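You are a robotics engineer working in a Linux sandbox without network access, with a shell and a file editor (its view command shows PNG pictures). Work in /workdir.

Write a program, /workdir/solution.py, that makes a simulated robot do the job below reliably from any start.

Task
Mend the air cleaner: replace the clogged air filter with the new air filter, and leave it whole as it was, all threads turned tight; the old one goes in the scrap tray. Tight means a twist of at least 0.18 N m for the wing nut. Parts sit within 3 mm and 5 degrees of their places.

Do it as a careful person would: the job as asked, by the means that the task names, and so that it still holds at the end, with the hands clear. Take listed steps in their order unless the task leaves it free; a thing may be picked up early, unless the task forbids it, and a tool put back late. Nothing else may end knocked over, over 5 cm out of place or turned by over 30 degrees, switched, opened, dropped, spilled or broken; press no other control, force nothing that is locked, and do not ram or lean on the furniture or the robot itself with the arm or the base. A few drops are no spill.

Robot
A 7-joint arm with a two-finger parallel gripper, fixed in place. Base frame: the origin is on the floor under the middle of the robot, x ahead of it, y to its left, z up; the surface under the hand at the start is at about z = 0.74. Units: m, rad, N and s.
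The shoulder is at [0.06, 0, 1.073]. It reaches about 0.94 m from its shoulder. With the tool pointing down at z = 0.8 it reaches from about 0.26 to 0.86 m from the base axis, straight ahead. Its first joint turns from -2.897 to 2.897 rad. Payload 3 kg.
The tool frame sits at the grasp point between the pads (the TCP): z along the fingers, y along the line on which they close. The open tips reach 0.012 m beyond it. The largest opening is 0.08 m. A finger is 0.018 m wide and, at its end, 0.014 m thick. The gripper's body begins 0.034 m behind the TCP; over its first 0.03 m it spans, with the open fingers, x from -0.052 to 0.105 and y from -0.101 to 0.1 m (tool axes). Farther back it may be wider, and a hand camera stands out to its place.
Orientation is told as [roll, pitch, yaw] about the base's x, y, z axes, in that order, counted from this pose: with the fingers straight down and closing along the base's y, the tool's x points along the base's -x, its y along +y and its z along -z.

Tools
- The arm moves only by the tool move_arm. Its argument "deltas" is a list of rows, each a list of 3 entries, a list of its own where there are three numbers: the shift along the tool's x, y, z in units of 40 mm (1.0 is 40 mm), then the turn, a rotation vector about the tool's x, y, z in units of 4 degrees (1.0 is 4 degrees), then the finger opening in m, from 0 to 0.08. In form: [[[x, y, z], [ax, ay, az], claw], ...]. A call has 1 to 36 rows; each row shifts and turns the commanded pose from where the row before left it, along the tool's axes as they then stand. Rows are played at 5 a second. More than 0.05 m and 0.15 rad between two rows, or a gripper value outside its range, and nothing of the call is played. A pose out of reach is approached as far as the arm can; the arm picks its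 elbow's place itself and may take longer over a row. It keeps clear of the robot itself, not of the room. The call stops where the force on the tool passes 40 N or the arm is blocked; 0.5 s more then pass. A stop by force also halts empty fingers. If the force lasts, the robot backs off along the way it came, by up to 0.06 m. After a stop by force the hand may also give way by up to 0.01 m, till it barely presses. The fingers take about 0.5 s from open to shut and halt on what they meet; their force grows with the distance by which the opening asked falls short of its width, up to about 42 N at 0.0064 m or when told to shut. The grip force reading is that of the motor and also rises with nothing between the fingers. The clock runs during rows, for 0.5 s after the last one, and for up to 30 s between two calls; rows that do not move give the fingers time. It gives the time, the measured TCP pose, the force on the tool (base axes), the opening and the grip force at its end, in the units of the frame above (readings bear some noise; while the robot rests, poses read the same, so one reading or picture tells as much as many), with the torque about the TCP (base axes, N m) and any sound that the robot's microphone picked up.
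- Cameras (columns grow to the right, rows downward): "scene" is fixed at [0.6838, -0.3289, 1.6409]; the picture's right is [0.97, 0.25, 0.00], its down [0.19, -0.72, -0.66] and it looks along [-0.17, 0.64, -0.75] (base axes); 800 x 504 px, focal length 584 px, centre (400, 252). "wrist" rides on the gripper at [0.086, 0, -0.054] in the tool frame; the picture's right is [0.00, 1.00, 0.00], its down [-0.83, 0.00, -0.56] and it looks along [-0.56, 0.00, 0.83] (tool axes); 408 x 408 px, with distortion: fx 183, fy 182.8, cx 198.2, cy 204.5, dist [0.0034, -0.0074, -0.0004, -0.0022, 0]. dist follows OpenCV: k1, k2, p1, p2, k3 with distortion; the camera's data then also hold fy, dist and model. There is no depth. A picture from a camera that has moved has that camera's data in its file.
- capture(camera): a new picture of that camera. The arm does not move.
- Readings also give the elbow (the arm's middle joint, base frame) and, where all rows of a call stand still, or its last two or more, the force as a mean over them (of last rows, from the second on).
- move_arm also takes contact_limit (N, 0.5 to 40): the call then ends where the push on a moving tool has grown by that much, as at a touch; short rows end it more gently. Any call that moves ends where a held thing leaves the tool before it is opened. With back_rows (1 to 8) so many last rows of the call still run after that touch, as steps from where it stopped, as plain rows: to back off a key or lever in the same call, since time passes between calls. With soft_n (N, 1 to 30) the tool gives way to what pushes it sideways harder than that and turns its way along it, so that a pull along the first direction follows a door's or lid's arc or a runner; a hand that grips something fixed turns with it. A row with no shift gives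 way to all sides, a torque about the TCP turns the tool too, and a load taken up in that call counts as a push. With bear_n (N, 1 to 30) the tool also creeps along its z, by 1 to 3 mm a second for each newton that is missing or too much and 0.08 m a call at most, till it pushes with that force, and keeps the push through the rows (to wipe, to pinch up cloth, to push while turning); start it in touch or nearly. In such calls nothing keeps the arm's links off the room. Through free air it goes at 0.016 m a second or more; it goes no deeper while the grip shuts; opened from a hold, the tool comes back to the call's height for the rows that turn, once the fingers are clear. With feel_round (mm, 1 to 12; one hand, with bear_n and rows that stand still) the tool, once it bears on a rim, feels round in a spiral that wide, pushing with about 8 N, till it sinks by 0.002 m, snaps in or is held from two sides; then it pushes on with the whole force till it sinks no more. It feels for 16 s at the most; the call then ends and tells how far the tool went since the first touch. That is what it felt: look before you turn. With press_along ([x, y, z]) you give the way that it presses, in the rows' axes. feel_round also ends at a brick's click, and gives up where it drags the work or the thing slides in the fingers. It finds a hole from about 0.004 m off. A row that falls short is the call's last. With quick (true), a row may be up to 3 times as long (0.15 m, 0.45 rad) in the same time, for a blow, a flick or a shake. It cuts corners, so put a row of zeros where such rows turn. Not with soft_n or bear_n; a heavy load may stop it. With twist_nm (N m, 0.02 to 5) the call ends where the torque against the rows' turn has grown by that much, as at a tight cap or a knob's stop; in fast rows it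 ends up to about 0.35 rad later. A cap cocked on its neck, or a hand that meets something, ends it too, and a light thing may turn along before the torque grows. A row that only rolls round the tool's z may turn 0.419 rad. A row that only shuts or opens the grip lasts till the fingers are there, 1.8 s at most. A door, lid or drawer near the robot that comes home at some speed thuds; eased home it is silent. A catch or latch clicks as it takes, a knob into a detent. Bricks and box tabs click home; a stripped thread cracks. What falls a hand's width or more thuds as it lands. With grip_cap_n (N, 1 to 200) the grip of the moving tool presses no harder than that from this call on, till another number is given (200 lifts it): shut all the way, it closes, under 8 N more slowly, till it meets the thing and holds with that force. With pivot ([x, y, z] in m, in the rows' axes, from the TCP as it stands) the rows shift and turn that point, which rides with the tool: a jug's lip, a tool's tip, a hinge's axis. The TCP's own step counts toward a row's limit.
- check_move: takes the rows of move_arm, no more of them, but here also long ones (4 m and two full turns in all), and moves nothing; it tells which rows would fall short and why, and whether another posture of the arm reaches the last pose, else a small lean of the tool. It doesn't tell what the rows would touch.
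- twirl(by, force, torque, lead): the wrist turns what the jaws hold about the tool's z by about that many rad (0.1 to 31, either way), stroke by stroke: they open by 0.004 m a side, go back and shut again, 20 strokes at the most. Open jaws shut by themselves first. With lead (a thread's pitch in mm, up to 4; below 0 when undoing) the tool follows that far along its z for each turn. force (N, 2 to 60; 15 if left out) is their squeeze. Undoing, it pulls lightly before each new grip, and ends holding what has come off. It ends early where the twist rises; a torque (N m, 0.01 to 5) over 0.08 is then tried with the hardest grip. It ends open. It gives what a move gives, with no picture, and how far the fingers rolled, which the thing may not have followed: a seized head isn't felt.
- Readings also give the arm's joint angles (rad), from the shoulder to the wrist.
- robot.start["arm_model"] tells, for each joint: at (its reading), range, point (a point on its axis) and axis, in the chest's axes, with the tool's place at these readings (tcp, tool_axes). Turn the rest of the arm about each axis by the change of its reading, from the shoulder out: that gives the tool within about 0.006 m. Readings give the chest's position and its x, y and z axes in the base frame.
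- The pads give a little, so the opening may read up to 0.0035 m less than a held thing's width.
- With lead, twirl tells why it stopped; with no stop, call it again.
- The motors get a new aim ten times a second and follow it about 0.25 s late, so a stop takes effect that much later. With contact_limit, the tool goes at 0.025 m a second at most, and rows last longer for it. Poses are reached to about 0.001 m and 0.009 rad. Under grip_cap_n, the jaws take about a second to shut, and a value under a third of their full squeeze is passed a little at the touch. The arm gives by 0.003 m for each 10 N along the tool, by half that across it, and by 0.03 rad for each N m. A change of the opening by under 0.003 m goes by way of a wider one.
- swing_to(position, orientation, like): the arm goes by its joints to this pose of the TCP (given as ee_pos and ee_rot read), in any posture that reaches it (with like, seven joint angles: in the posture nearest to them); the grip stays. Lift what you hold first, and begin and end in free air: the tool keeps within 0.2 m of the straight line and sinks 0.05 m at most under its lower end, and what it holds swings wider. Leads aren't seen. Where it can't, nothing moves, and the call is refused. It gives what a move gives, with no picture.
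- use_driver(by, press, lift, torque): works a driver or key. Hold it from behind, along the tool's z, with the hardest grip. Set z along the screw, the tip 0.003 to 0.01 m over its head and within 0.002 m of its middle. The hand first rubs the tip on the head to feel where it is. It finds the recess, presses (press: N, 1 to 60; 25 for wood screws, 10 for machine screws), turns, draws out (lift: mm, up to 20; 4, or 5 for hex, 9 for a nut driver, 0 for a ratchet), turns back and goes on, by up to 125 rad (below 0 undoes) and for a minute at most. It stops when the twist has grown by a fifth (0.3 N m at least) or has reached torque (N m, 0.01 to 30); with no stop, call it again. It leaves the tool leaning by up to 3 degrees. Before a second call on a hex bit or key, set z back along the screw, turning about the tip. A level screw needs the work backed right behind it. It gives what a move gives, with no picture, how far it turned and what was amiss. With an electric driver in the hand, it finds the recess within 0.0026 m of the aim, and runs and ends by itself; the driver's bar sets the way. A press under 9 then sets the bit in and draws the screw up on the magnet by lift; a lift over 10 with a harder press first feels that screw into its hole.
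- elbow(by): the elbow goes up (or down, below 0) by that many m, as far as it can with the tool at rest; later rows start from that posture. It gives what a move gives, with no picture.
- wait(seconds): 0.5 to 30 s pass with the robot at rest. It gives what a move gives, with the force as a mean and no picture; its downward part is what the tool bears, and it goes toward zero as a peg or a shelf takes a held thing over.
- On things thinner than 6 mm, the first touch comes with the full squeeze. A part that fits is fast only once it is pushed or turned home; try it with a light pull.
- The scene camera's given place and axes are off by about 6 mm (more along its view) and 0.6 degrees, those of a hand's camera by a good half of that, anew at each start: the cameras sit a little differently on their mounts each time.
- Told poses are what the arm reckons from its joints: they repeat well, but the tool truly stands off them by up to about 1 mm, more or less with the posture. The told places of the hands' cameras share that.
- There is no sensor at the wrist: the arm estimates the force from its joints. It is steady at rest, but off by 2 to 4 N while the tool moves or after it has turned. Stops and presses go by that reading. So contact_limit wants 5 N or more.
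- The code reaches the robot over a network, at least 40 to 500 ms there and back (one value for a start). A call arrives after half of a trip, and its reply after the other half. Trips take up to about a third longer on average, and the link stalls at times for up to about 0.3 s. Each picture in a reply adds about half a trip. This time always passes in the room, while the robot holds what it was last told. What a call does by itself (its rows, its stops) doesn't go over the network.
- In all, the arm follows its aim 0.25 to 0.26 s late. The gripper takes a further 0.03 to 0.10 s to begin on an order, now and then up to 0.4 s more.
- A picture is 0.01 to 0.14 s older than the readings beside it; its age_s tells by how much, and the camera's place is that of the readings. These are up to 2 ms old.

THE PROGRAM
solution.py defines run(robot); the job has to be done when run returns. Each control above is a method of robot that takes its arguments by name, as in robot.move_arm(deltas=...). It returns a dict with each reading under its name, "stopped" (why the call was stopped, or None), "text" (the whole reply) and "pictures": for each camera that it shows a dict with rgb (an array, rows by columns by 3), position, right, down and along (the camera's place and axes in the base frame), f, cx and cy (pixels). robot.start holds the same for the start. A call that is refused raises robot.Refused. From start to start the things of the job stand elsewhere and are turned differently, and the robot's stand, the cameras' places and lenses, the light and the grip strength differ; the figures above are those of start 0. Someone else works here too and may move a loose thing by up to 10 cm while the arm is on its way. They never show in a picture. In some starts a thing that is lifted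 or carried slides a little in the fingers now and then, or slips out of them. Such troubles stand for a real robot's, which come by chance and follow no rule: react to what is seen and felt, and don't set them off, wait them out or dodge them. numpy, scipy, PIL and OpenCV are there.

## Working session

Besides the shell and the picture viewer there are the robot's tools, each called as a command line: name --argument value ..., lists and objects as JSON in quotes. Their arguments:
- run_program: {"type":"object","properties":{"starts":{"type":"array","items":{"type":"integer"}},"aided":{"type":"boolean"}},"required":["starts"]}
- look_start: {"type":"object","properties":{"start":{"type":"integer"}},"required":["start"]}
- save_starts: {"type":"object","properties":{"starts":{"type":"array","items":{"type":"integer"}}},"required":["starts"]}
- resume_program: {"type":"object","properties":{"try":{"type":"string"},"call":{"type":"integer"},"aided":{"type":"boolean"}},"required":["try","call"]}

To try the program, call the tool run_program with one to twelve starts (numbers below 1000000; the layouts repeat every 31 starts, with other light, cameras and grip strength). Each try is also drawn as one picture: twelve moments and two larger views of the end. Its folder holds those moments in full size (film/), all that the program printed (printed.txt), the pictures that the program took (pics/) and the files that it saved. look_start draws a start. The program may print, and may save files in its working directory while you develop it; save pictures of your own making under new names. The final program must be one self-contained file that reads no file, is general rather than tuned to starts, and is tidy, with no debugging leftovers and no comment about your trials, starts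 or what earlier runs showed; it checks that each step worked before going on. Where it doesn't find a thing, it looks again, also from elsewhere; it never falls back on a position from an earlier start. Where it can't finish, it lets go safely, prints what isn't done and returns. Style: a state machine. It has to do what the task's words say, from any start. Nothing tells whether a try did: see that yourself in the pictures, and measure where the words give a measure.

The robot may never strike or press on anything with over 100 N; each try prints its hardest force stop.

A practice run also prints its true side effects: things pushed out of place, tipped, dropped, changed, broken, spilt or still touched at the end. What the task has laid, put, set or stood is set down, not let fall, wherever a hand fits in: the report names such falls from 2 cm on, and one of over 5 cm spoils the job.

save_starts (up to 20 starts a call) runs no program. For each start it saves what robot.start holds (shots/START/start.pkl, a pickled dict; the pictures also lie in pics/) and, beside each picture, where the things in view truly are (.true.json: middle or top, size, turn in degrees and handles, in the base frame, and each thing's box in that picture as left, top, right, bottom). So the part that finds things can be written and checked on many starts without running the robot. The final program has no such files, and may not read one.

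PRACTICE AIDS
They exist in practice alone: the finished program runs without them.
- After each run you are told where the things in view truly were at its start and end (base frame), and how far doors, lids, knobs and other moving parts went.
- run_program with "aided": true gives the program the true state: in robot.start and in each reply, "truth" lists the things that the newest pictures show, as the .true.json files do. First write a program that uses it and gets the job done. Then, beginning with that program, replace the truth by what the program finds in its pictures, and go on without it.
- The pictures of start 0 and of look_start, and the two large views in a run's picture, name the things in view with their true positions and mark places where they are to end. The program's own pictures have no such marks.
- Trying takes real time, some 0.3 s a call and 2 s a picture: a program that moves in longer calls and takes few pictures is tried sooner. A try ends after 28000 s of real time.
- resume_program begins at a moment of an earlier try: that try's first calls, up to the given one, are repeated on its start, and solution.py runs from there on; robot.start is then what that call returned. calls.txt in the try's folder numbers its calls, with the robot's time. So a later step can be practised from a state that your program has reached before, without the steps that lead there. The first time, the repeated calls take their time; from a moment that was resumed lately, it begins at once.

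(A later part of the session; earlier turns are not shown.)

run_program --starts '[1,2,4,5,6,7,8,9,10,20,21,23]' --aided true

```text
start 1: the program ran to its end; ended at 566 s after 343 calls; force stops 0; side effects: none; picture: runs/010_start1/film.png
truly, at the start (base frame, m): new air filter middle [0.077, 0.49, 0.766], turned 172.0 degrees; air cleaner cover middle [0.237, 0.578, 0.853], turned 0.0 degrees; wing nut middle [0.237, 0.578, 0.902], turned 0.0 degrees; scrap top [0.497, 0.603, 0.744], turned 0.0 degrees
truly, at the end (base frame, m): air cleaner cover middle [0.237, 0.578, 0.853], turned 7.0 degrees; wing nut middle [0.237, 0.578, 0.902], turned 78.0 degrees; clogged air filter middle [0.498, 0.606, 0.77], turned 0.0 degrees; scrap top [0.497, 0.603, 0.744], turned 0.0 degrees; scrap tray middle [0.497, 0.603, 0.756], turned 0.0 degrees
t0
 search(WINGS_ON_COVER_PATTERN) -> (<[0.2368 0.5771 0.892 ] yaw 77.3 tilt 0.0>, 1.0000)  [0.0s]
 find_fitted(wing nut) -> <[0.2374 0.5775 0.892 ] yaw 77.3 tilt 0.0>  [0.0s]
   #331 t545 r4  [0.2371, 0.5774, 0.9373] [0.002, -0.002, 1.342] F [-0.7, -0.8, 0.7] Mz -0.07 w 0.0502 q7 0.086
   #332 t547 r8 {'contact_limit': 5.5} [0.2377, 0.5773, 0.9066] [0.002, 0.0, 1.344] F [1.5, -1.2, 0.0] Mz -0.15 w 0.0502 q7 0.108
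   #333 t548 r1 {'grip_cap_n': 200} [0.2368, 0.5775, 0.9068] [0.002, 0.0, 1.353] F [-2.6, 0.0, 0.6] Mz -0.06 w 0.0125 q7 0.101
   #334 t550 r4 {'twist_nm': 0.4} [0.2368, 0.5774, 0.9067] [0.002, 0.0, 0.782] F [-1.5, -0.1, -0.2] Mz 0.61 w 0.0154 q7 0.635 stopped in row 3: the torque grew by the amount asked; the commanded pose is now the measured one
   #335 t551 r1  [0.2369, 0.5773, 0.9066] [0.002, 0.0, 0.761] F [0.4, -1.6, -0.8] Mz -0.13 w 0.0503 q7 0.654
   #336 t552 r0 {'seconds': 0.5} [0.2368, 0.5774, 0.9066] [0.002, 0.0, 0.761] F [0.5, -1.5, -0.8] Mz -0.14 w 0.0503 q7 0.654
The wing nut held a twist of 0.75 N m.
   #337 t553 r2  [0.2369, 0.5768, 0.9468] [0.004, -0.002, 0.761] F [0.1, 0.1, -0.1] Mz -0.1 w 0.0503 q7 0.627
 tighten_nut() -> State.INSPECT ========= [0.1s]
   #338 t556 r12  [0.2356, 0.5078, 1.1004] [-0.002, 0.003, 1.562] F [0.0, 0.9, -1.5] Mz -0.14 w 0.0503 q7 -0.344
   #339 pic wrist new:[0.238, 0.578, 0.841]y173.0t0 air:[0.237, 0.578, 0.853]y7.0t0 wing:[0.237, 0.578, 0.902]y78.0t0 clogged:[0.498, 0.606, 0.77]y0.0t0 scrap:[0.497, 0.603, 0.756]y0.0t0
 search(TRAY_PATTERN) -> (<[0.4974 0.6035 0.74  ] yaw 0.9 tilt 0.0>, 0.7481)  [0.3s]
   #340 t561 r15  [0.4796, 0.6399, 0.9005] [0.0, 0.003, 1.562] F [1.0, -0.3, -1.8] Mz -0.24 w 0.0503 q7 -0.452
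   #341 pic wrist new:[0.238, 0.578, 0.841]y173.0t0 air:[0.237, 0.578, 0.853]y7.0t0 wing:[0.237, 0.578, 0.902]y78.0t0 clogged:[0.498, 0.606, 0.77]y0.0t0 scrap:[0.497, 0.603, 0.756]y0.0t0 motor:[0.687, 1.028, 0.851]y-8.0t0
 find_fitted(clogged filter) -> None  [0.0s]
 find_loose(clogged filter) -> <[0.4983 0.6054 0.744 ] yaw -5.3 tilt 0.0>  [0.1s]
   #342 t566 r15  [0.2368, 0.5072, 1.0999] [-0.002, 0.001, 1.562] F [0.8, -0.7, -1.8] Mz -0.1 w 0.0503 q7 -0.346
   #343 pic wrist new:[0.238, 0.578, 0.841]y173.0t0 air:[0.237, 0.578, 0.853]y7.0t0 wing:[0.237, 0.578, 0.902]y78.0t0 clogged:[0.498, 0.606, 0.77]y0.0t0 scrap:[0.497, 0.603, 0.756]y0.0t0
 search(TRAY_PATTERN) -> (<[0.4974 0.6035 0.74  ] yaw 0.9 tilt 0.0>, 0.7490)  [0.3s]
 inspect() -> State.DONE ========= [0.9s]
The air cleaner is mended.

start 2: the program ran to its end; ended at 463 s after 322 calls; force stops 0; side effects: none; picture: runs/010_start2/film.png
truly, at the start (base frame, m): new air filter middle [0.474, 0.477, 0.766], turned 9.0 degrees; air cleaner cover middle [0.541, 0.277, 0.853], turned -45.0 degrees; wing nut middle [0.541, 0.277, 0.902], turned -45.0 degrees; scrap top [0.584, 0.198, 0.744], turned -144.0 degrees
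truly, at the end (base frame, m): air cleaner cover middle [0.541, 0.276, 0.853], turned -44.0 degrees; wing nut middle [0.541, 0.277, 0.902], turned 45.0 degrees; clogged air filter middle [0.585, 0.198, 0.77], turned 0.0 degrees; scrap top [0.584, 0.198, 0.744], turned -144.0 degrees; scrap tray middle [0.584, 0.198, 0.756], turned -144.0 degrees
77]y0.0t0 scrap:[0.584, 0.198, 0.756]y-144.0t0
 search(WINGS_ON_COVER_PATTERN) -> (<[0.5394 0.2755 0.892 ] yaw 48.4 tilt 0.0>, 0.9780)  [0.0s]
 find_fitted(wing nut) -> <[0.5402 0.2765 0.892 ] yaw 48.4 tilt 0.0>  [0.0s]
   #310 t446 r4  [0.5405, 0.2759, 0.9372] [0.004, -0.005, 0.843] F [0.2, 0.1, -0.2] Mz 0.11 w 0.05 q7 -0.274
   #311 t448 r8 {'contact_limit': 5.5} [0.5405, 0.2763, 0.9064] [0.0, 0.0, 0.848] F [-0.8, -0.2, 0.1] Mz -0.06 w 0.05 q7 -0.257
   #312 t449 r1 {'grip_cap_n': 200} [0.5402, 0.2764, 0.9064] [0.0, 0.0, 0.848] F [-2.2, -0.1, 0.6] Mz -0.06 w 0.0124 q7 -0.255
   #313 t450 r5 {'twist_nm': 0.4} [0.5405, 0.2768, 0.9064] [0.0, -0.002, 0.267] F [3.4, 0.8, 0.0] Mz 0.26 w 0.0144 q7 0.305 stopped in row 3: the torque grew by the amount asked; the commanded pose is now the measured one
   #314 t452 r1  [0.5405, 0.277, 0.9064] [0.0, -0.002, 0.253] F [1.9, -0.1, 0.3] Mz -0.12 w 0.0503 q7 0.321
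   #315 t453 r0 {'seconds': 0.5} [0.5405, 0.2769, 0.9064] [0.0, -0.002, 0.253] F [1.8, -0.1, 0.3] Mz -0.13 w 0.0503 q7 0.319
The wing nut held a twist of 0.39 N m.
   #316 t454 r2  [0.5403, 0.2767, 0.9467] [0.0, -0.004, 0.253] F [1.3, 0.1, -4.0] Mz -0.1 w 0.0503 q7 0.304
 tighten_nut() -> State.INSPECT ========= [0.1s]
   #317 t456 r10  [0.4906, 0.227, 1.0997] [0.003, 0.005, 0.78] F [1.0, -0.3, -1.0] Mz -0.1 w 0.0503 q7 -0.323
   #318 pic wrist new:[0.54, 0.277, 0.841]y39.0t0 air:[0.541, 0.276, 0.853]y-44.0t0 wing:[0.541, 0.277, 0.902]y45.0t0 clogged:[0.585, 0.198, 0.77]y0.0t0 scrap:[0.584, 0.198, 0.756]y-144.0t0
 search(TRAY_PATTERN) -> (<[0.5835 0.198  0.74  ] yaw 35.2 tilt 0.0>, 0.6079)  [0.3s]
   #319 t460 r11  [0.6277, 0.241, 0.9205] [-0.004, 0.0, 0.782] F [0.5, 1.0, -1.0] Mz -0.07 w 0.0503 q7 -0.339
   #320 pic wrist new:[0.54, 0.277, 0.841]y39.0t0 air:[0.541, 0.276, 0.853]y-44.0t0 wing:[0.541, 0.277, 0.902]y45.0t0 clogged:[0.585, 0.198, 0.77]y0.0t0 scrap:[0.584, 0.198, 0.756]y-144.0t0
 find_fitted(clogged filter) -> None  [0.0s]
 find_loose(clogged filter) -> <[0.5852 0.1985 0.744 ] yaw 5.9 tilt 0.0>  [0.1s]
   #321 t463 r11  [0.4913, 0.2257, 1.0995] [0.0, 0.0, 0.789] F [1.5, -0.1, -1.3] Mz 0.01 w 0.0503 q7 -0.337
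   #322 pic wrist new:[0.54, 0.277, 0.841]y39.0t0 air:[0.541, 0.276, 0.853]y-44.0t0 wing:[0.541, 0.277, 0.902]y45.0t0 clogged:[0.585, 0.198, 0.77]y0.0t0 scrap:[0.584, 0.198, 0.756]y-144.0t0
 search(TRAY_PATTERN) -> (<[0.5847 0.1986 0.74  ] yaw 35.7 tilt 0.0>, 0.6108)  [0.3s]
 inspect() -> State.DONE ========= [0.8s]
The air cleaner is mended.

start 4: the program ran to its end; ended at 177 s after 115 calls; force stops 0; side effects: none; picture: runs/010_start4/film.png
truly, at the start (base frame, m): new air filter middle [0.431, 0.242, 0.766], turned -98.0 degrees; air cleaner cover middle [0.612, 0.206, 0.853], turned -45.0 degrees; wing nut middle [0.612, 0.206, 0.902], turned -45.0 degrees; scrap top [0.585, 0.147, 0.744], turned 138.0 degrees
truly, at the end (base frame, m): new air filter middle [0.431, 0.242, 0.766], turned -98.0 degrees; air cleaner cover middle [0.612, 0.206, 0.853], turned -45.0 degrees; wing nut middle [0.544, 0.346, 0.75], turned 68.0 degrees; scrap top [0.585, 0.147, 0.744], turned 138.0 degrees; scrap tray middle [0.585, 0.147, 0.756], turned 138.0 degrees; air cleaner leaflet middle [0.685, 0.586, 0.873], turned -45.0 degrees
_time(); r=fn(*a,**k)
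                              ~~^^^^^^^^
  File "solution.py", line 585, in find_loose
    T, score = search([view], NUT_ON_BENCH_PATTERN, self.parts[NUT][:3, 3] * [1, 1, 0] + [0, 0, BENCH], 0.02, span(0, np.pi, 0.15), 0.002)
                                                    ~~~~~~~~~~^^^^^
KeyError: Part(name='wing nut', colour='steel', pieces=(array([[ 0.0068,  0.    ,  0.    ],
       [ 0.0063,  0.0026,  0.    ],
       [ 0.0048,  0.0048,  0.    ],
       [ 0.0026,  0.0063,  0.    ],
       [ 0.    ,  0.0068,  0.    ],
       [-0.0026,  0.0063,  0.    ],
       [-0.0048,  0.0048,  0.    ],
       [-0.0063,  0.0026,  0.    ],
       [-0.0068,  0.    ,  0.    ],
       [-0.0063, -0.0026,  0.    ],
       [-0.0048, -0.0048,  0.    ],
       [-0.0026, -0.0063,  0.    ],
       [-0.    , -0.0068,  0.    ],
       [ 0.0026, -0.0063,  0.    ],
       [ 0.0048, -0.0048,  0.    ],
       [ 0.0063, -0.0026,  0.    ],
       [ 0.0068,  0.    ,  0.0105],
       [ 0.0063,  0.0026,  0.0105],
       [ 0.0048,  0.0048,  0.0105],
       [ 0.0026,  0.0063,  0.0105],
       [ 0.    ,  0.0068,  0.0105],
       [-0.0026,  0.0063,  0.0105],
       [-0.0048,  0.0048,  0.0105],
       [-0.0063,  0.0026,  0.0105],
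       [-0.0068,  0.    ,  0.0105],
       [-0.0063, -0.0026,  0.0105],
       [-0.0048, -0.0048,  0.0105],
       [-0.0026, -0.0063,  0.0105],
       [-0.    , -0.0068,  0.0105],
       [ 0.0026, -0.0063,  0.0105],
       [ 0.0048, -0.0048,  0.0105],
       [ 0.0063, -0.0026,  0.0105]]), array([[ 0.006 , -0.0017,  0.001 ],
       [ 0.006 ,  0.0017,  0.001 ],
       [ 0.012 , -0.0017,  0.004 ],
       [ 0.012 ,  0.0017,  0.004 ],
       [ 0.019 , -0.0017,  0.012 ],
       [ 0.019 ,  0.0017,  0.012 ],
       [ 0.019 , -0.0017,  0.021 ],
       [ 0.019 ,  0.0017,  0.021 ],
       [ 0.013 , -0.0017,  0.021 ],
       [ 0.013 ,  0.0017,  0.021 ],
       [ 0.006 , -0.0017,  0.011 ],
       [ 0.006 ,  0.0017,  0.011 ]]), array([[-0.006 , -0.0017,  0.001 ],
       [-0.006 ,  0.0017,  0.001 ],
       [-0.012 , -0.0017,  0.004 ],
       [-0.012 ,  0.0017,  0.004 ],
       [-0.019 , -0.0017,  0.012 ],
       [-0.019 ,  0.0017,  0.012 ],
       [-0.019 , -0.0017,  0.021 ],
       [-0.019 ,  0.0017,  0.021 ],
       [-0.013 , -0.0017,  0.021 ],
       [-0.013 ,  0.0017,  0.021 ],
       [-0.006 , -0.0017,  0.011 ],
       [-0.006 ,  0.0017,  0.011 ]])), radius=0.019, height=0.021, seat=0.8919999999999999, grip_width=0.0125, grip_height=0.015, squeeze=200)

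start 5: the program ran to its end; ended at 282 s after 175 calls; force stops 0; side effects: none; picture: runs/010_start5/film.png
truly, at the start (base frame, m): new air filter middle [0.07, 0.77, 0.766], turned -99.0 degrees; air cleaner cover middle [0.287, 0.678, 0.853], turned 0.0 degrees; wing nut middle [0.287, 0.678, 0.902], turned 0.0 degrees; scrap top [0.261, 0.59, 0.744], turned -130.0 degrees; scrap tray middle [0.261, 0.59, 0.756], turned -130.0 degrees
truly, at the end (base frame, m): new air filter middle [0.07, 0.77, 0.766], turned -99.0 degrees; air cleaner cover middle [0.287, 0.678, 0.854], turned 0.0 degrees; wing nut middle [0.467, 0.616, 0.75], turned 90.0 degrees; scrap top [0.261, 0.59, 0.744], turned -130.0 degrees; scrap tray middle [0.261, 0.59, 0.756], turned -130.0 degrees
.004, -0.002, 1.567] F [0.8, -0.1, 1.1] Mz -0.03 w 0.08 q7 -0.201 out of reach, approached as far as the arm can: row 5 (row 5: the arm is stretched; short by 0.005 m and 0.0 rad)
While trying to take off the cover: the arm fell short of its goal.
   #164 t265 r1  [0.2869, 0.7338, 1.0997] [-0.004, 0.0, 1.565] F [1.0, 0.4, 1.5] Mz 0.05 w 0.08 q7 -0.201
   #165 t266 r1  [0.2869, 0.7338, 1.0997] [-0.004, 0.0, 1.565] F [1.3, -0.3, 1.3] Mz 0.04 w 0.08 q7 -0.201
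   #166 t269 r6  [0.2866, 0.6085, 1.0994] [0.003, 0.0, 1.567] F [0.4, 1.4, 0.9] Mz 0.02 w 0.08 q7 -0.19
   #167 pic wrist new:[0.07, 0.77, 0.766]y-99.0t0 air:[0.287, 0.678, 0.854]y0.0t0 wing:[0.467, 0.616, 0.75]y90.0t0 scrap:[0.261, 0.59, 0.756]y-130.0t0
 find_loose(new filter) -> <[0.0699 0.7733 0.74  ] yaw 15.4 tilt 0.0>  [0.1s]
 search(TRAY_PATTERN) -> (<[0.2608 0.5917 0.74  ] yaw 51.3 tilt 0.0>, 0.7623)  [0.3s]
   #168 t272 r9  [0.2859, 0.7343, 1.0993] [0.003, -0.002, 1.567] F [-0.9, -0.3, 0.6] Mz -0.02 w 0.08 q7 -0.206 out of reach, approached as far as the arm can: row 5 (row 5: the arm is stretched; short by 0.005 m and 0.0 rad)
While trying to take off the cover: the arm fell short of its goal.
   #169 t273 r1  [0.2864, 0.7339, 1.0994] [0.003, -0.002, 1.565] F [-0.1, 0.9, 1.6] Mz -0.15 w 0.08 q7 -0.206
   #170 t274 r1  [0.2864, 0.7339, 1.0993] [0.003, -0.002, 1.565] F [-0.3, 0.2, 1.7] Mz -0.19 w 0.08 q7 -0.206
   #171 t277 r6  [0.2869, 0.6086, 1.0999] [-0.002, 0.0, 1.576] F [0.4, 0.0, 1.7] Mz -0.07 w 0.08 q7 -0.187
   #172 pic wrist new:[0.07, 0.77, 0.766]y-99.0t0 air:[0.287, 0.678, 0.854]y0.0t0 wing:[0.467, 0.616, 0.75]y90.0t0 scrap:[0.261, 0.59, 0.756]y-130.0t0
 find_loose(new filter) -> <[0.0693 0.7729 0.74  ] yaw -14.4 tilt 0.0>  [0.1s]
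 search(TRAY_PATTERN) -> (<[0.2609 0.5917 0.74  ] yaw 50.8 tilt 0.0>, 0.7660)  [0.3s]
   #173 t280 r9  [0.2863, 0.7326, 1.0998] [0.0, 0.004, 1.568] F [0.0, -0.6, 0.5] Mz 0.03 w 0.08 q7 -0.192 out of reach, approached as far as the arm can: row 5 (row 5: the arm is stretched; short by 0.006 m and 0.0 rad)
While trying to take off the cover: the arm fell short of its goal.
   #174 t281 r1  [0.2866, 0.7324, 1.1] [0.0, 0.004, 1.568] F [1.1, -0.8, 1.4] Mz -0.06 w 0.08 q7 -0.192
   #175 t282 r1  [0.2866, 0.7324, 1.1] [0.0, 0.004, 1.568] F [1.1, -1.0, 1.4] Mz -0.06 w 0.08 q7 -0.192
Not done: take off the cover; put the clogged filter in the scrap tray; fit the new filter; fit the cover; start the wing nut on its thread; tighten the wing nut; check the finished work.

start 6: the program ran to its end; ended at 458 s after 274 calls; force stops 0; side effects: none; picture: runs/010_start6/film.png
truly, at the start (base frame, m): new air filter middle [0.404, 0.499, 0.766], turned -166.0 degrees; air cleaner cover middle [0.541, 0.347, 0.853], turned -45.0 degrees; wing nut middle [0.541, 0.347, 0.902], turned -45.0 degrees; scrap top [0.742, 0.181, 0.744], turned -45.0 degrees; scrap tray middle [0.742, 0.181, 0.756], turned -45.0 degrees
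truly, at the end (base frame, m): air cleaner cover middle [0.542, 0.348, 0.853], turned -45.0 degrees; wing nut middle [0.541, 0.347, 0.902], turned 99.0 degrees; clogged air filter middle [0.743, 0.182, 0.77], turned -45.0 degrees; scrap top [0.742, 0.181, 0.744], turned -45.0 degrees; scrap tray middle [0.742, 0.181, 0.756], turned -45.0 degrees
 yaw 99.6 tilt 0.0>, 1.0000)  [0.0s]
 find_fitted(wing nut) -> <[0.5407 0.3471 0.892 ] yaw 99.6 tilt 0.0>  [0.0s]
   #262 t437 r9  [0.5408, 0.3479, 0.937] [0.0, -0.003, 1.736] F [-0.8, -0.6, -0.8] Mz 0.19 w 0.0502 q7 -0.991
   #263 t440 r8 {'contact_limit': 5.5} [0.5408, 0.3472, 0.9073] [0.0, -0.002, 1.735] F [0.5, -1.0, 0.8] Mz -0.14 w 0.0502 q7 -0.969
   #264 t441 r1 {'grip_cap_n': 200} [0.5412, 0.3472, 0.9074] [0.0, -0.003, 1.735] F [0.8, -1.5, 1.6] Mz -0.11 w 0.0122 q7 -0.969
   #265 t442 r7 {'twist_nm': 0.4} [0.5408, 0.3459, 0.9071] [0.0, -0.003, 1.526] F [-0.7, -1.2, -0.7] Mz 0.3 w 0.0133 q7 -0.775 stopped in row 2: the torque grew by the amount asked; the commanded pose is now the measured one
   #266 t443 r1  [0.5407, 0.3459, 0.9071] [0.0, -0.003, 1.526] F [0.0, -0.3, -2.1] Mz 0.02 w 0.0502 q7 -0.773
   #267 t444 r0 {'seconds': 0.5} [0.5408, 0.3459, 0.9071] [0.0, -0.003, 1.526] F [0.0, -0.4, -2.0] Mz 0.01 w 0.0502 q7 -0.773
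The wing nut held a twist of 0.29 N m.
   #268 t445 r2  [0.5411, 0.3457, 0.9471] [0.0, -0.003, 1.526] F [0.1, 0.7, -1.2] Mz -0.06 w 0.0502 q7 -0.801
 tighten_nut() -> State.INSPECT ========= [0.1s]
   #269 t448 r12  [0.491, 0.2986, 1.1003] [0.005, -0.002, 0.803] F [1.5, -0.8, -2.2] Mz 0.01 w 0.0502 q7 -0.232
   #270 pic wrist new:[0.541, 0.348, 0.841]y-166.0t0 air:[0.542, 0.348, 0.853]y-45.0t0 wing:[0.541, 0.347, 0.902]y99.0t0 clogged:[0.743, 0.182, 0.77]y-45.0t0 scrap:[0.742, 0.181, 0.756]y-45.0t0
 search(TRAY_PATTERN) -> (<[0.742  0.1822 0.74  ] yaw 135.9 tilt 0.0>, 0.7409)  [0.3s]
   #271 t453 r16  [0.7694, 0.2211, 0.9005] [-0.005, 0.002, 0.806] F [0.0, -0.3, -2.7] Mz -0.02 w 0.0502 q7 -0.408
   #272 pic wrist new:[0.541, 0.348, 0.841]y-166.0t0 air:[0.542, 0.348, 0.853]y-45.0t0 wing:[0.541, 0.347, 0.902]y99.0t0 clogged:[0.743, 0.182, 0.77]y-45.0t0 scrap:[0.742, 0.181, 0.756]y-45.0t0 lid:[1.177, 0.347, 0.955]y-53.0t0 motor:[1.177, 0.347, 0.851]y-53.0t0
 find_fitted(clogged filter) -> None  [0.0s]
 find_loose(clogged filter) -> <[0.7432 0.1818 0.744 ] yaw 4.8 tilt 0.0>  [0.1s]
   #273 t458 r16  [0.491, 0.2978, 1.1] [-0.002, 0.003, 0.811] F [0.5, 1.6, -3.8] Mz -0.05 w 0.0502 q7 -0.234
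   #274 pic wrist new:[0.541, 0.348, 0.841]y-166.0t0 air:[0.542, 0.348, 0.853]y-45.0t0 wing:[0.541, 0.347, 0.902]y99.0t0 clogged:[0.743, 0.182, 0.77]y-45.0t0 scrap:[0.742, 0.181, 0.756]y-45.0t0
 search(TRAY_PATTERN) -> (<[0.7407 0.1817 0.74  ] yaw 135.0 tilt 0.0>, 0.7489)  [0.3s]
 inspect() -> State.DONE ========= [0.8s]
The air cleaner is mended.

start 7: the program ran to its end; ended at 172 s after 117 calls; force stops 0; side effects: none; picture: runs/010_start7/film.png
truly, at the start (base frame, m): new air filter middle [0.289, 0.531, 0.766], turned 15.0 degrees; air cleaner cover middle [0.506, 0.312, 0.853], turned -45.0 degrees; wing nut middle [0.506, 0.312, 0.902], turned -45.0 degrees; scrap top [0.707, 0.146, 0.744], turned -45.0 degrees
truly, at the end (base frame, m): new air filter middle [0.289, 0.531, 0.766], turned 15.0 degrees; air cleaner cover middle [0.506, 0.312, 0.853], turned -45.0 degrees; wing nut middle [0.43, 0.181, 0.75], turned 45.0 degrees; scrap top [0.707, 0.146, 0.744], turned -45.0 degrees; scrap tray middle [0.707, 0.146, 0.756], turned -45.0 degrees; air cleaner leaflet middle [0.567, 0.77, 0.873], turned -36.0 degrees
_time(); r=fn(*a,**k)
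                              ~~^^^^^^^^
  File "solution.py", line 585, in find_loose
    T, score = search([view], NUT_ON_BENCH_PATTERN, self.parts[NUT][:3, 3] * [1, 1, 0] + [0, 0, BENCH], 0.02, span(0, np.pi, 0.15), 0.002)
                                                    ~~~~~~~~~~^^^^^
KeyError: Part(name='wing nut', colour='steel', pieces=(array([[ 0.0068,  0.    ,  0.    ],
       [ 0.0063,  0.0026,  0.    ],
       [ 0.0048,  0.0048,  0.    ],
       [ 0.0026,  0.0063,  0.    ],
       [ 0.    ,  0.0068,  0.    ],
       [-0.0026,  0.0063,  0.    ],
       [-0.0048,  0.0048,  0.    ],
       [-0.0063,  0.0026,  0.    ],
       [-0.0068,  0.    ,  0.    ],
       [-0.0063, -0.0026,  0.    ],
       [-0.0048, -0.0048,  0.    ],
       [-0.0026, -0.0063,  0.    ],
       [-0.    , -0.0068,  0.    ],
       [ 0.0026, -0.0063,  0.    ],
       [ 0.0048, -0.0048,  0.    ],
       [ 0.0063, -0.0026,  0.    ],
       [ 0.0068,  0.    ,  0.0105],
       [ 0.0063,  0.0026,  0.0105],
       [ 0.0048,  0.0048,  0.0105],
       [ 0.0026,  0.0063,  0.0105],
       [ 0.    ,  0.0068,  0.0105],
       [-0.0026,  0.0063,  0.0105],
       [-0.0048,  0.0048,  0.0105],
       [-0.0063,  0.0026,  0.0105],
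       [-0.0068,  0.    ,  0.0105],
       [-0.0063, -0.0026,  0.0105],
       [-0.0048, -0.0048,  0.0105],
       [-0.0026, -0.0063,  0.0105],
       [-0.    , -0.0068,  0.0105],
       [ 0.0026, -0.0063,  0.0105],
       [ 0.0048, -0.0048,  0.0105],
       [ 0.0063, -0.0026,  0.0105]]), array([[ 0.006 , -0.0017,  0.001 ],
       [ 0.006 ,  0.0017,  0.001 ],
       [ 0.012 , -0.0017,  0.004 ],
       [ 0.012 ,  0.0017,  0.004 ],
       [ 0.019 , -0.0017,  0.012 ],
       [ 0.019 ,  0.0017,  0.012 ],
       [ 0.019 , -0.0017,  0.021 ],
       [ 0.019 ,  0.0017,  0.021 ],
       [ 0.013 , -0.0017,  0.021 ],
       [ 0.013 ,  0.0017,  0.021 ],
       [ 0.006 , -0.0017,  0.011 ],
       [ 0.006 ,  0.0017,  0.011 ]]), array([[-0.006 , -0.0017,  0.001 ],
       [-0.006 ,  0.0017,  0.001 ],
       [-0.012 , -0.0017,  0.004 ],
       [-0.012 ,  0.0017,  0.004 ],
       [-0.019 , -0.0017,  0.012 ],
       [-0.019 ,  0.0017,  0.012 ],
       [-0.019 , -0.0017,  0.021 ],
       [-0.019 ,  0.0017,  0.021 ],
       [-0.013 , -0.0017,  0.021 ],
       [-0.013 ,  0.0017,  0.021 ],
       [-0.006 , -0.0017,  0.011 ],
       [-0.006 ,  0.0017,  0.011 ]])), radius=0.019, height=0.021, seat=0.8919999999999999, grip_width=0.0125, grip_height=0.015, squeeze=200)

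start 8: the program ran to its end; ended at 481 s after 336 calls; force stops 0; side effects: none; picture: runs/010_start8/film.png
truly, at the start (base frame, m): new air filter middle [0.064, 0.589, 0.766], turned -87.0 degrees; air cleaner cover middle [0.187, 0.578, 0.853], turned 0.0 degrees; wing nut middle [0.187, 0.578, 0.902], turned 0.0 degrees; scrap top [0.447, 0.603, 0.744], turned 0.0 degrees
truly, at the end (base frame, m): air cleaner cover middle [0.187, 0.579, 0.853], turned 0.0 degrees; wing nut middle [0.187, 0.578, 0.902], turned 78.0 degrees; clogged air filter middle [0.445, 0.607, 0.77], turned 0.0 degrees; scrap top [0.447, 0.603, 0.744], turned 0.0 degrees; scrap tray middle [0.447, 0.603, 0.756], turned 0.0 degrees
{'grip_cap_n': 200} [0.1871, 0.5778, 0.9071] [-0.002, -0.002, 1.532] F [1.2, 1.6, 1.2] Mz -0.06 w 0.0124 q7 -0.014
   #322 t466 r4 {'twist_nm': 0.4} [0.1873, 0.5781, 0.907] [0.0, -0.003, 0.949] F [-1.5, 3.6, -3.0] Mz 0.05 w 0.0139 q7 0.536 stopped in row 3: the torque grew by the amount asked; the commanded pose is now the measured one
   #323 t467 r1  [0.1873, 0.5781, 0.907] [0.0, -0.003, 0.949] F [-2.3, 2.0, -2.5] Mz -0.04 w 0.0499 q7 0.536
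   #324 t468 r0 {'seconds': 0.5} [0.1873, 0.5781, 0.907] [0.0, -0.003, 0.949] F [-1.7, 2.1, -2.3] Mz 0.05 w 0.0499 q7 0.536
While trying to tighten the wing nut: the wing nut is not tight yet.
   #325 t469 r1  [0.1873, 0.5781, 0.907] [0.0, -0.003, 0.949] F [-1.8, 2.4, -2.0] Mz 0.05 w 0.0659 q7 0.536
   #326 t470 r2  [0.1874, 0.5778, 0.9669] [0.0, -0.003, 0.949] F [-2.5, 2.1, -3.1] Mz 0.04 w 0.0659 q7 0.497
   #327 t472 r7  [0.1867, 0.6375, 0.9527] [-0.002, 0.003, 1.566] F [0.4, 0.4, -2.7] Mz -0.09 w 0.0659 q7 -0.031
   #328 pic wrist new:[0.186, 0.578, 0.841]y-61.0t0 air:[0.187, 0.579, 0.853]y0.0t0 wing:[0.187, 0.578, 0.902]y78.0t0 clogged:[0.445, 0.607, 0.77]y0.0t0 scrap:[0.447, 0.603, 0.756]y0.0t0
 search(WINGS_ON_COVER_PATTERN) -> (<[0.1862 0.5768 0.892 ] yaw 77.5 tilt 0.0>, 1.0000)  [0.0s]
 find_fitted(wing nut) -> <[0.1869 0.578  0.892 ] yaw 77.5 tilt 0.0>  [0.0s]
   #329 t473 r4  [0.1868, 0.5782, 0.9371] [-0.001, 0.002, 1.353] F [-1.1, -1.4, -1.1] Mz -0.12 w 0.0499 q7 0.134
   #330 t475 r8 {'contact_limit': 5.5} [0.1867, 0.5783, 0.9065] [-0.001, 0.002, 1.355] F [0.2, 1.0, -0.4] Mz 0.02 w 0.0499 q7 0.157
   #331 t476 r1 {'grip_cap_n': 200} [0.1872, 0.5782, 0.9065] [-0.001, 0.003, 1.355] F [1.7, 1.5, 0.7] Mz 0.08 w 0.0124 q7 0.155
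   #332 t477 r4 {'twist_nm': 0.4} [0.1871, 0.578, 0.9065] [0.003, -0.002, 1.206] F [-0.9, -1.7, -0.3] Mz 0.32 w 0.0131 q7 0.291 stopped in row 2: the torque grew by the amount asked; the commanded pose is now the measured one
   #333 t478 r1  [0.1871, 0.578, 0.9065] [0.004, -0.001, 1.197] F [-2.0, -0.1, -1.3] Mz 0.13 w 0.05 q7 0.3
   #334 t480 r0 {'seconds': 0.5} [0.1872, 0.578, 0.9065] [0.004, -0.001, 1.197] F [-2.4, 0.3, -1.2] Mz 0.12 w 0.05 q7 0.3
While trying to tighten the wing nut: the wing nut is not tight yet.
   #335 t480 r1  [0.1872, 0.578, 0.9065] [0.004, -0.001, 1.197] F [-2.2, 0.5, -1.1] Mz 0.12 w 0.066 q7 0.3
   #336 t481 r2  [0.1874, 0.5775, 0.9663] [0.004, -0.001, 1.195] F [1.8, -0.5, -1.2] Mz 0.04 w 0.066 q7 0.257
Not done: tighten the wing nut; check the finished work.

start 9: the program ran to its end; ended at 489 s after 335 calls; force stops 0; side effects: none; picture: runs/010_start9/film.png
truly, at the start (base frame, m): new air filter middle [0.07, 0.519, 0.766], turned 88.0 degrees; air cleaner cover middle [0.187, 0.528, 0.853], turned 0.0 degrees; wing nut middle [0.187, 0.528, 0.902], turned 0.0 degrees; scrap top [0.447, 0.553, 0.744], turned 0.0 degrees
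truly, at the end (base frame, m): air cleaner cover middle [0.186, 0.528, 0.853], turned 1.0 degrees; wing nut middle [0.187, 0.528, 0.902], turned 86.0 degrees; clogged air filter middle [0.447, 0.556, 0.77], turned 0.0 degrees; scrap top [0.447, 0.553, 0.744], turned 0.0 degrees; scrap tray middle [0.447, 0.553, 0.756], turned 0.0 degrees
_ON_COVER_PATTERN) -> (<[0.186  0.5279 0.892 ] yaw 87.6 tilt 0.0>, 0.9999)  [0.0s]
 find_fitted(wing nut) -> <[0.1861 0.5286 0.892 ] yaw 87.6 tilt 0.0>  [0.0s]
   #323 t470 r4  [0.1856, 0.5287, 0.9367] [-0.002, -0.002, 1.529] F [0.2, 0.4, -1.8] Mz -0.07 w 0.0501 q7 -0.061
   #324 t473 r8 {'contact_limit': 5.5} [0.1855, 0.529, 0.9069] [-0.002, 0.0, 1.531] F [-0.7, -0.5, 1.7] Mz -0.06 w 0.0501 q7 -0.017
   #325 t474 r1 {'grip_cap_n': 200} [0.1867, 0.5287, 0.9068] [-0.002, 0.0, 1.529] F [1.7, -1.0, 1.0] Mz -0.13 w 0.0124 q7 -0.017
   #326 t475 r4 {'twist_nm': 0.4} [0.1866, 0.5283, 0.907] [-0.003, 0.0, 0.953] F [2.4, -1.2, 0.4] Mz 0.6 w 0.0147 q7 0.531 stopped in row 3: the torque grew by the amount asked; the commanded pose is now the measured one
   #327 t476 r1  [0.1866, 0.5283, 0.907] [-0.003, 0.0, 0.934] F [0.9, 0.2, 0.6] Mz 0.03 w 0.0499 q7 0.548
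   #328 t477 r0 {'seconds': 0.5} [0.1866, 0.5283, 0.907] [-0.003, 0.0, 0.934] F [1.1, 0.5, 0.7] Mz 0.0 w 0.0499 q7 0.548
The wing nut held a twist of 0.60 N m.
   #329 t478 r2  [0.1867, 0.5281, 0.9474] [-0.002, 0.0, 0.934] F [2.8, 0.2, -0.9] Mz 0.03 w 0.0499 q7 0.497
 tighten_nut() -> State.INSPECT ========= [0.1s]
   #330 t481 r11  [0.1862, 0.4591, 1.1001] [0.001, 0.001, 1.559] F [1.2, 2.0, -0.1] Mz 0.02 w 0.0499 q7 -0.361
   #331 pic wrist new:[0.187, 0.529, 0.841]y39.0t0 air:[0.186, 0.528, 0.853]y1.0t0 wing:[0.187, 0.528, 0.902]y86.0t0 clogged:[0.447, 0.556, 0.77]y0.0t0 scrap:[0.447, 0.553, 0.756]y0.0t0
 search(TRAY_PATTERN) -> (<[0.4461 0.554  0.74  ] yaw -179.4 tilt 0.0>, 0.7620)  [0.3s]
   #332 t485 r16  [0.4467, 0.6158, 0.9002] [-0.003, 0.002, 1.559] F [1.0, 0.6, 1.1] Mz 0.03 w 0.0499 q7 -0.405
   #333 pic wrist new:[0.187, 0.529, 0.841]y39.0t0 air:[0.186, 0.528, 0.853]y1.0t0 wing:[0.187, 0.528, 0.902]y86.0t0 clogged:[0.447, 0.556, 0.77]y0.0t0 scrap:[0.447, 0.553, 0.756]y0.0t0 lid:[0.637, 0.978, 0.955]y-8.0t0 motor:[0.637, 0.978, 0.851]y-8.0t0
 find_fitted(clogged filter) -> None  [0.0s]
 find_loose(clogged filter) -> <[0.4458 0.557  0.744 ] yaw 1.1 tilt 0.0>  [0.1s]
   #334 t489 r16  [0.1859, 0.4582, 1.1] [-0.002, 0.0, 1.559] F [0.7, 2.1, -0.9] Mz 0.06 w 0.0499 q7 -0.37
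   #335 pic wrist new:[0.187, 0.529, 0.841]y39.0t0 air:[0.186, 0.528, 0.853]y1.0t0 wing:[0.187, 0.528, 0.902]y86.0t0 clogged:[0.447, 0.556, 0.77]y0.0t0 scrap:[0.447, 0.553, 0.756]y0.0t0
 search(TRAY_PATTERN) -> (<[0.4448 0.5532 0.74  ] yaw 0.4 tilt 0.0>, 0.7556)  [0.3s]
 inspect() -> State.DONE ========= [0.8s]
The air cleaner is mended.

start 10: the program ran to its end; ended at 575 s after 368 calls; force stops 0; side effects: none; picture: runs/010_start10/film.png
truly, at the start (base frame, m): new air filter middle [0.581, -0.171, 0.766], turned 140.0 degrees; air cleaner cover middle [0.578, -0.237, 0.853], turned -90.0 degrees; wing nut middle [0.578, -0.237, 0.902], turned -90.0 degrees; scrap top [0.603, -0.497, 0.744], turned -90.0 degrees
truly, at the end (base frame, m): air cleaner cover middle [0.578, -0.237, 0.853], turned -106.0 degrees; wing nut middle [0.578, -0.237, 0.902], turned 10.0 degrees; clogged air filter middle [0.604, -0.499, 0.77], turned -90.0 degrees; scrap top [0.603, -0.497, 0.744], turned -90.0 degrees; scrap tray middle [0.603, -0.497, 0.756], turned -90.0 degrees; air cleaner leaflet middle [0.816, 0.084, 0.873], turned -104.0 degrees
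] [0.003, -0.003, 0.489] F [-0.6, 0.0, 0.2] Mz 0.03 w 0.0125 q7 -0.775
   #354 t558 r6 {'twist_nm': 0.4} [0.5777, -0.2366, 0.9059] [0.0, 0.002, -0.101] F [-0.7, 0.4, 0.4] Mz 0.25 w 0.0141 q7 -0.216 stopped in row 3: the torque grew by the amount asked; the commanded pose is now the measured one
   #355 t559 r1  [0.5777, -0.2366, 0.9059] [0.0, 0.002, -0.103] F [-1.0, -0.2, 0.2] Mz 0.08 w 0.0499 q7 -0.215
   #356 t560 r0 {'seconds': 0.5} [0.5777, -0.2366, 0.9059] [0.0, 0.002, -0.103] F [-0.9, -0.1, 0.2] Mz 0.1 w 0.0499 q7 -0.215
While trying to tighten the wing nut: the wing nut is not tight yet.
   #357 t561 r1  [0.5777, -0.2366, 0.9059] [0.0, 0.002, -0.103] F [-1.1, 0.0, 0.1] Mz 0.09 w 0.066 q7 -0.215
   #358 t562 r2  [0.5774, -0.2362, 0.9661] [0.0, 0.002, -0.101] F [-1.2, 0.6, -0.5] Mz 0.07 w 0.066 q7 -0.26
   #359 t564 r4  [0.638, -0.2371, 0.9521] [0.002, 0.005, -0.005] F [-0.7, 0.7, 0.0] Mz 0.01 w 0.066 q7 -0.274
   #360 pic wrist new:[0.578, -0.237, 0.841]y-160.0t0 air:[0.578, -0.237, 0.853]y-106.0t0 wing:[0.578, -0.237, 0.902]y19.0t0 clogged:[0.604, -0.499, 0.77]y-90.0t0 scrap:[0.603, -0.497, 0.756]y-90.0t0
 search(WINGS_ON_COVER_PATTERN) -> (<[ 0.5769 -0.2377  0.892 ] yaw 19.5 tilt 0.0>, 0.9890)  [0.0s]
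 find_fitted(wing nut) -> <[ 0.5776 -0.2369  0.892 ] yaw 19.5 tilt 0.0>  [0.0s]
   #361 t566 r5  [0.5772, -0.2368, 0.9371] [-0.004, -0.005, 0.339] F [0.4, -0.4, 0.3] Mz 0.02 w 0.0499 q7 -0.674
   #362 t568 r8 {'contact_limit': 5.5} [0.5773, -0.237, 0.9068] [-0.002, -0.003, 0.337] F [0.5, -0.5, 0.5] Mz 0.04 w 0.0499 q7 -0.649
   #363 t569 r1 {'grip_cap_n': 200} [0.578, -0.2364, 0.9071] [-0.004, 0.002, 0.337] F [1.2, 2.2, -0.1] Mz 0.07 w 0.0123 q7 -0.627
   #364 t570 r5 {'twist_nm': 0.4} [0.5778, -0.2363, 0.9069] [0.002, 0.002, -0.272] F [-0.2, 2.4, -0.6] Mz 0.07 w 0.0141 q7 -0.061 stopped in row 3: the torque grew by the amount asked; the commanded pose is now the measured one
   #365 t572 r1  [0.5772, -0.237, 0.9071] [0.002, 0.002, -0.279] F [-1.1, 0.7, -0.8] Mz 0.03 w 0.0502 q7 -0.054
   #366 t573 r0 {'seconds': 0.5} [0.5772, -0.2369, 0.907] [0.002, 0.002, -0.279] F [-1.2, 0.6, -1.0] Mz 0.01 w 0.0502 q7 -0.054
While trying to tighten the wing nut: the wing nut is not tight yet.
   #367 t574 r1  [0.5772, -0.2369, 0.9071] [0.002, 0.002, -0.279] F [-1.4, 0.6, -0.9] Mz 0.0 w 0.066 q7 -0.054
   #368 t575 r2  [0.5777, -0.2365, 0.967] [0.002, 0.0, -0.28] F [-1.3, 0.7, -0.5] Mz -0.08 w 0.066 q7 -0.091
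Not done: tighten the wing nut; check the finished work.

start 20: the program ran to its end; ended at 652 s after 355 calls; force stops 0; side effects: none; picture: runs/010_start20/film.png
truly, at the start (base frame, m): new air filter middle [0.108, 0.648, 0.766], turned -53.0 degrees; air cleaner cover middle [0.237, 0.678, 0.853], turned 0.0 degrees; wing nut middle [0.237, 0.678, 0.902], turned 0.0 degrees; scrap top [0.274, 0.586, 0.744], turned -22.0 degrees
truly, at the end (base frame, m): air cleaner cover middle [0.238, 0.677, 0.853], turned -1.0 degrees; wing nut middle [0.237, 0.678, 0.902], turned 98.0 degrees; clogged air filter middle [0.272, 0.587, 0.77], turned 0.0 degrees; scrap top [0.274, 0.586, 0.744], turned -22.0 degrees; scrap tray middle [0.274, 0.586, 0.756], turned -22.0 degrees
587, 0.77]y0.0t0 scrap:[0.274, 0.586, 0.756]y-22.0t0
 search(WINGS_ON_COVER_PATTERN) -> (<[0.2374 0.6773 0.892 ] yaw 99.9 tilt 0.0>, 0.9220)  [0.0s]
 find_fitted(wing nut) -> <[0.2373 0.6781 0.892 ] yaw 99.9 tilt 0.0>  [0.0s]
   #343 t632 r4  [0.2381, 0.6779, 0.9366] [0.0, -0.002, 1.744] F [1.8, 0.7, 0.5] Mz -0.16 w 0.05 q7 -0.253
   #344 t635 r8 {'contact_limit': 5.5} [0.2377, 0.6782, 0.9067] [0.0, 0.0, 1.744] F [-0.7, 0.2, 0.5] Mz -0.07 w 0.05 q7 -0.241
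   #345 t636 r1 {'grip_cap_n': 200} [0.2373, 0.6781, 0.907] [0.0, 0.0, 1.744] F [-2.1, -1.6, 0.7] Mz 0.02 w 0.0126 q7 -0.241
   #346 t638 r5 {'twist_nm': 0.4} [0.2374, 0.678, 0.907] [0.0, -0.003, 1.145] F [-0.8, 0.4, 1.8] Mz 0.43 w 0.0154 q7 0.314 stopped in row 3: the torque grew by the amount asked; the commanded pose is now the measured one
   #347 t639 r1  [0.2374, 0.678, 0.907] [0.0, -0.003, 1.124] F [-0.5, -0.2, 1.7] Mz -0.1 w 0.0504 q7 0.333
   #348 t640 r0 {'seconds': 0.5} [0.2373, 0.678, 0.907] [0.0, -0.003, 1.124] F [-0.6, -0.2, 1.7] Mz -0.16 w 0.0504 q7 0.333
The wing nut held a twist of 0.59 N m.
   #349 t642 r2  [0.2375, 0.678, 0.947] [0.0, -0.003, 1.124] F [-2.5, 1.5, 1.4] Mz -0.08 w 0.0504 q7 0.321
 tighten_nut() -> State.INSPECT ========= [0.1s]
   #350 t645 r10  [0.2353, 0.6079, 1.1] [-0.004, 0.0, 1.592] F [-1.1, 1.3, -0.9] Mz 0.06 w 0.0504 q7 -0.222
   #351 pic wrist new:[0.238, 0.677, 0.841]y-134.0t0 air:[0.238, 0.677, 0.853]y-1.0t0 wing:[0.237, 0.678, 0.902]y98.0t0 clogged:[0.272, 0.587, 0.77]y0.0t0 scrap:[0.274, 0.586, 0.756]y-22.0t0
 search(TRAY_PATTERN) -> (<[0.2727 0.5869 0.74  ] yaw 157.7 tilt 0.0>, 0.7682)  [0.4s]
   #352 t648 r8  [0.2701, 0.6477, 0.9602] [0.004, 0.0, 1.59] F [0.7, 1.6, 0.4] Mz 0.02 w 0.0504 q7 -0.192
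   #353 pic wrist new:[0.238, 0.677, 0.841]y-134.0t0 air:[0.238, 0.677, 0.853]y-1.0t0 wing:[0.237, 0.678, 0.902]y98.0t0 clogged:[0.272, 0.587, 0.77]y0.0t0 scrap:[0.274, 0.586, 0.756]y-22.0t0
 find_fitted(clogged filter) -> None  [0.0s]
 find_loose(clogged filter) -> <[0.2726 0.5874 0.744 ] yaw 0.1 tilt 0.0>  [0.1s]
   #354 t652 r7  [0.2361, 0.6078, 1.1003] [0.004, -0.004, 1.597] F [-1.2, 0.5, 1.0] Mz -0.05 w 0.0504 q7 -0.229
   #355 pic wrist new:[0.238, 0.677, 0.841]y-134.0t0 air:[0.238, 0.677, 0.853]y-1.0t0 wing:[0.237, 0.678, 0.902]y98.0t0 clogged:[0.272, 0.587, 0.77]y0.0t0 scrap:[0.274, 0.586, 0.756]y-22.0t0
 search(TRAY_PATTERN) -> (<[0.2727 0.5856 0.74  ] yaw 158.6 tilt 0.0>, 0.7777)  [0.4s]
 inspect() -> State.DONE ========= [1.0s]
The air cleaner is mended.

start 21: the program ran to its end; ended at 553 s after 369 calls; force stops 0; side effects: none; picture: runs/010_start21/film.png
truly, at the start (base frame, m): new air filter middle [0.37, 0.321, 0.766], turned 72.0 degrees; air cleaner cover middle [0.612, 0.206, 0.853], turned -45.0 degrees; wing nut middle [0.612, 0.206, 0.902], turned -45.0 degrees; scrap top [0.545, 0.186, 0.744], turned 90.0 degrees; scrap tray middle [0.545, 0.186, 0.756], turned 90.0 degrees
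truly, at the end (base frame, m): air cleaner cover middle [0.612, 0.205, 0.854], turned -40.0 degrees; wing nut middle [0.76, 0.017, 0.75], turned 47.0 degrees; clogged air filter middle [0.533, 0.17, 0.77], turned -45.0 degrees; scrap top [0.545, 0.186, 0.744], turned 90.0 degrees; scrap tray middle [0.545, 0.186, 0.756], turned 90.0 degrees
p:[0.545, 0.186, 0.756]y90.0t0
 search(WINGS_ON_COVER_PATTERN) -> (<[0.614  0.2072 0.897 ] yaw 45.8 tilt 0.0>, 0.1436)  [0.0s]
 find_fitted(wing nut) -> None  [0.0s]
 search(NUT_ON_BENCH_PATTERN) -> (<[0.7006 0.028  0.74  ] yaw 8.6 tilt 0.0>, 0.0274)  [0.1s]
 find_loose(wing nut) -> None  [0.1s]
   #361 t546 r10  [0.753, 0.2045, 1.1] [0.004, 0.0, 0.789] F [1.1, 1.6, -1.2] Mz -0.02 w 0.08 q7 -0.361
   #362 pic wrist air:[0.612, 0.205, 0.854]y-40.0t0 wing:[0.76, 0.017, 0.75]y47.0t0 clogged:[0.533, 0.17, 0.77]y-45.0t0 scrap:[0.545, 0.186, 0.756]y90.0t0
 search(WINGS_ON_COVER_PATTERN) -> (<[0.6096 0.2072 0.897 ] yaw 141.3 tilt 0.0>, 0.3128)  [0.0s]
 find_fitted(wing nut) -> <[0.6118 0.2049 0.897 ] yaw 141.3 tilt 0.0>  [0.0s]
   #363 t548 r10  [0.6547, 0.248, 0.9577] [0.0, 0.0, 0.787] F [0.3, 2.1, -3.1] Mz -0.03 w 0.08 q7 -0.202
   #364 pic wrist air:[0.612, 0.205, 0.854]y-40.0t0 wing:[0.76, 0.017, 0.75]y47.0t0 clogged:[0.533, 0.17, 0.77]y-45.0t0 scrap:[0.545, 0.186, 0.756]y90.0t0
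 search(WINGS_ON_COVER_PATTERN) -> (<[0.614  0.2066 0.897 ] yaw 39.7 tilt 0.0>, 0.0257)  [0.0s]
 find_fitted(wing nut) -> None  [0.0s]
 search(NUT_ON_BENCH_PATTERN) -> (<[0.6973 0.0404 0.74  ] yaw 124.8 tilt 0.0>, 0.0253)  [0.0s]
 find_loose(wing nut) -> None  [0.0s]
   #365 pic scene air:[0.612, 0.205, 0.854]y-40.0t0 wing:[0.76, 0.017, 0.75]y47.0t0 clogged:[0.533, 0.17, 0.77]y-45.0t0 scrap:[0.545, 0.186, 0.756]y90.0t0
 search(WINGS_ON_COVER_PATTERN) -> (<[0.6125 0.2064 0.897 ] yaw 127.4 tilt 0.0>, 0.3068)  [0.0s]
 find_fitted(wing nut) -> <[0.6118 0.2049 0.897 ] yaw 127.4 tilt 0.0>  [0.0s]
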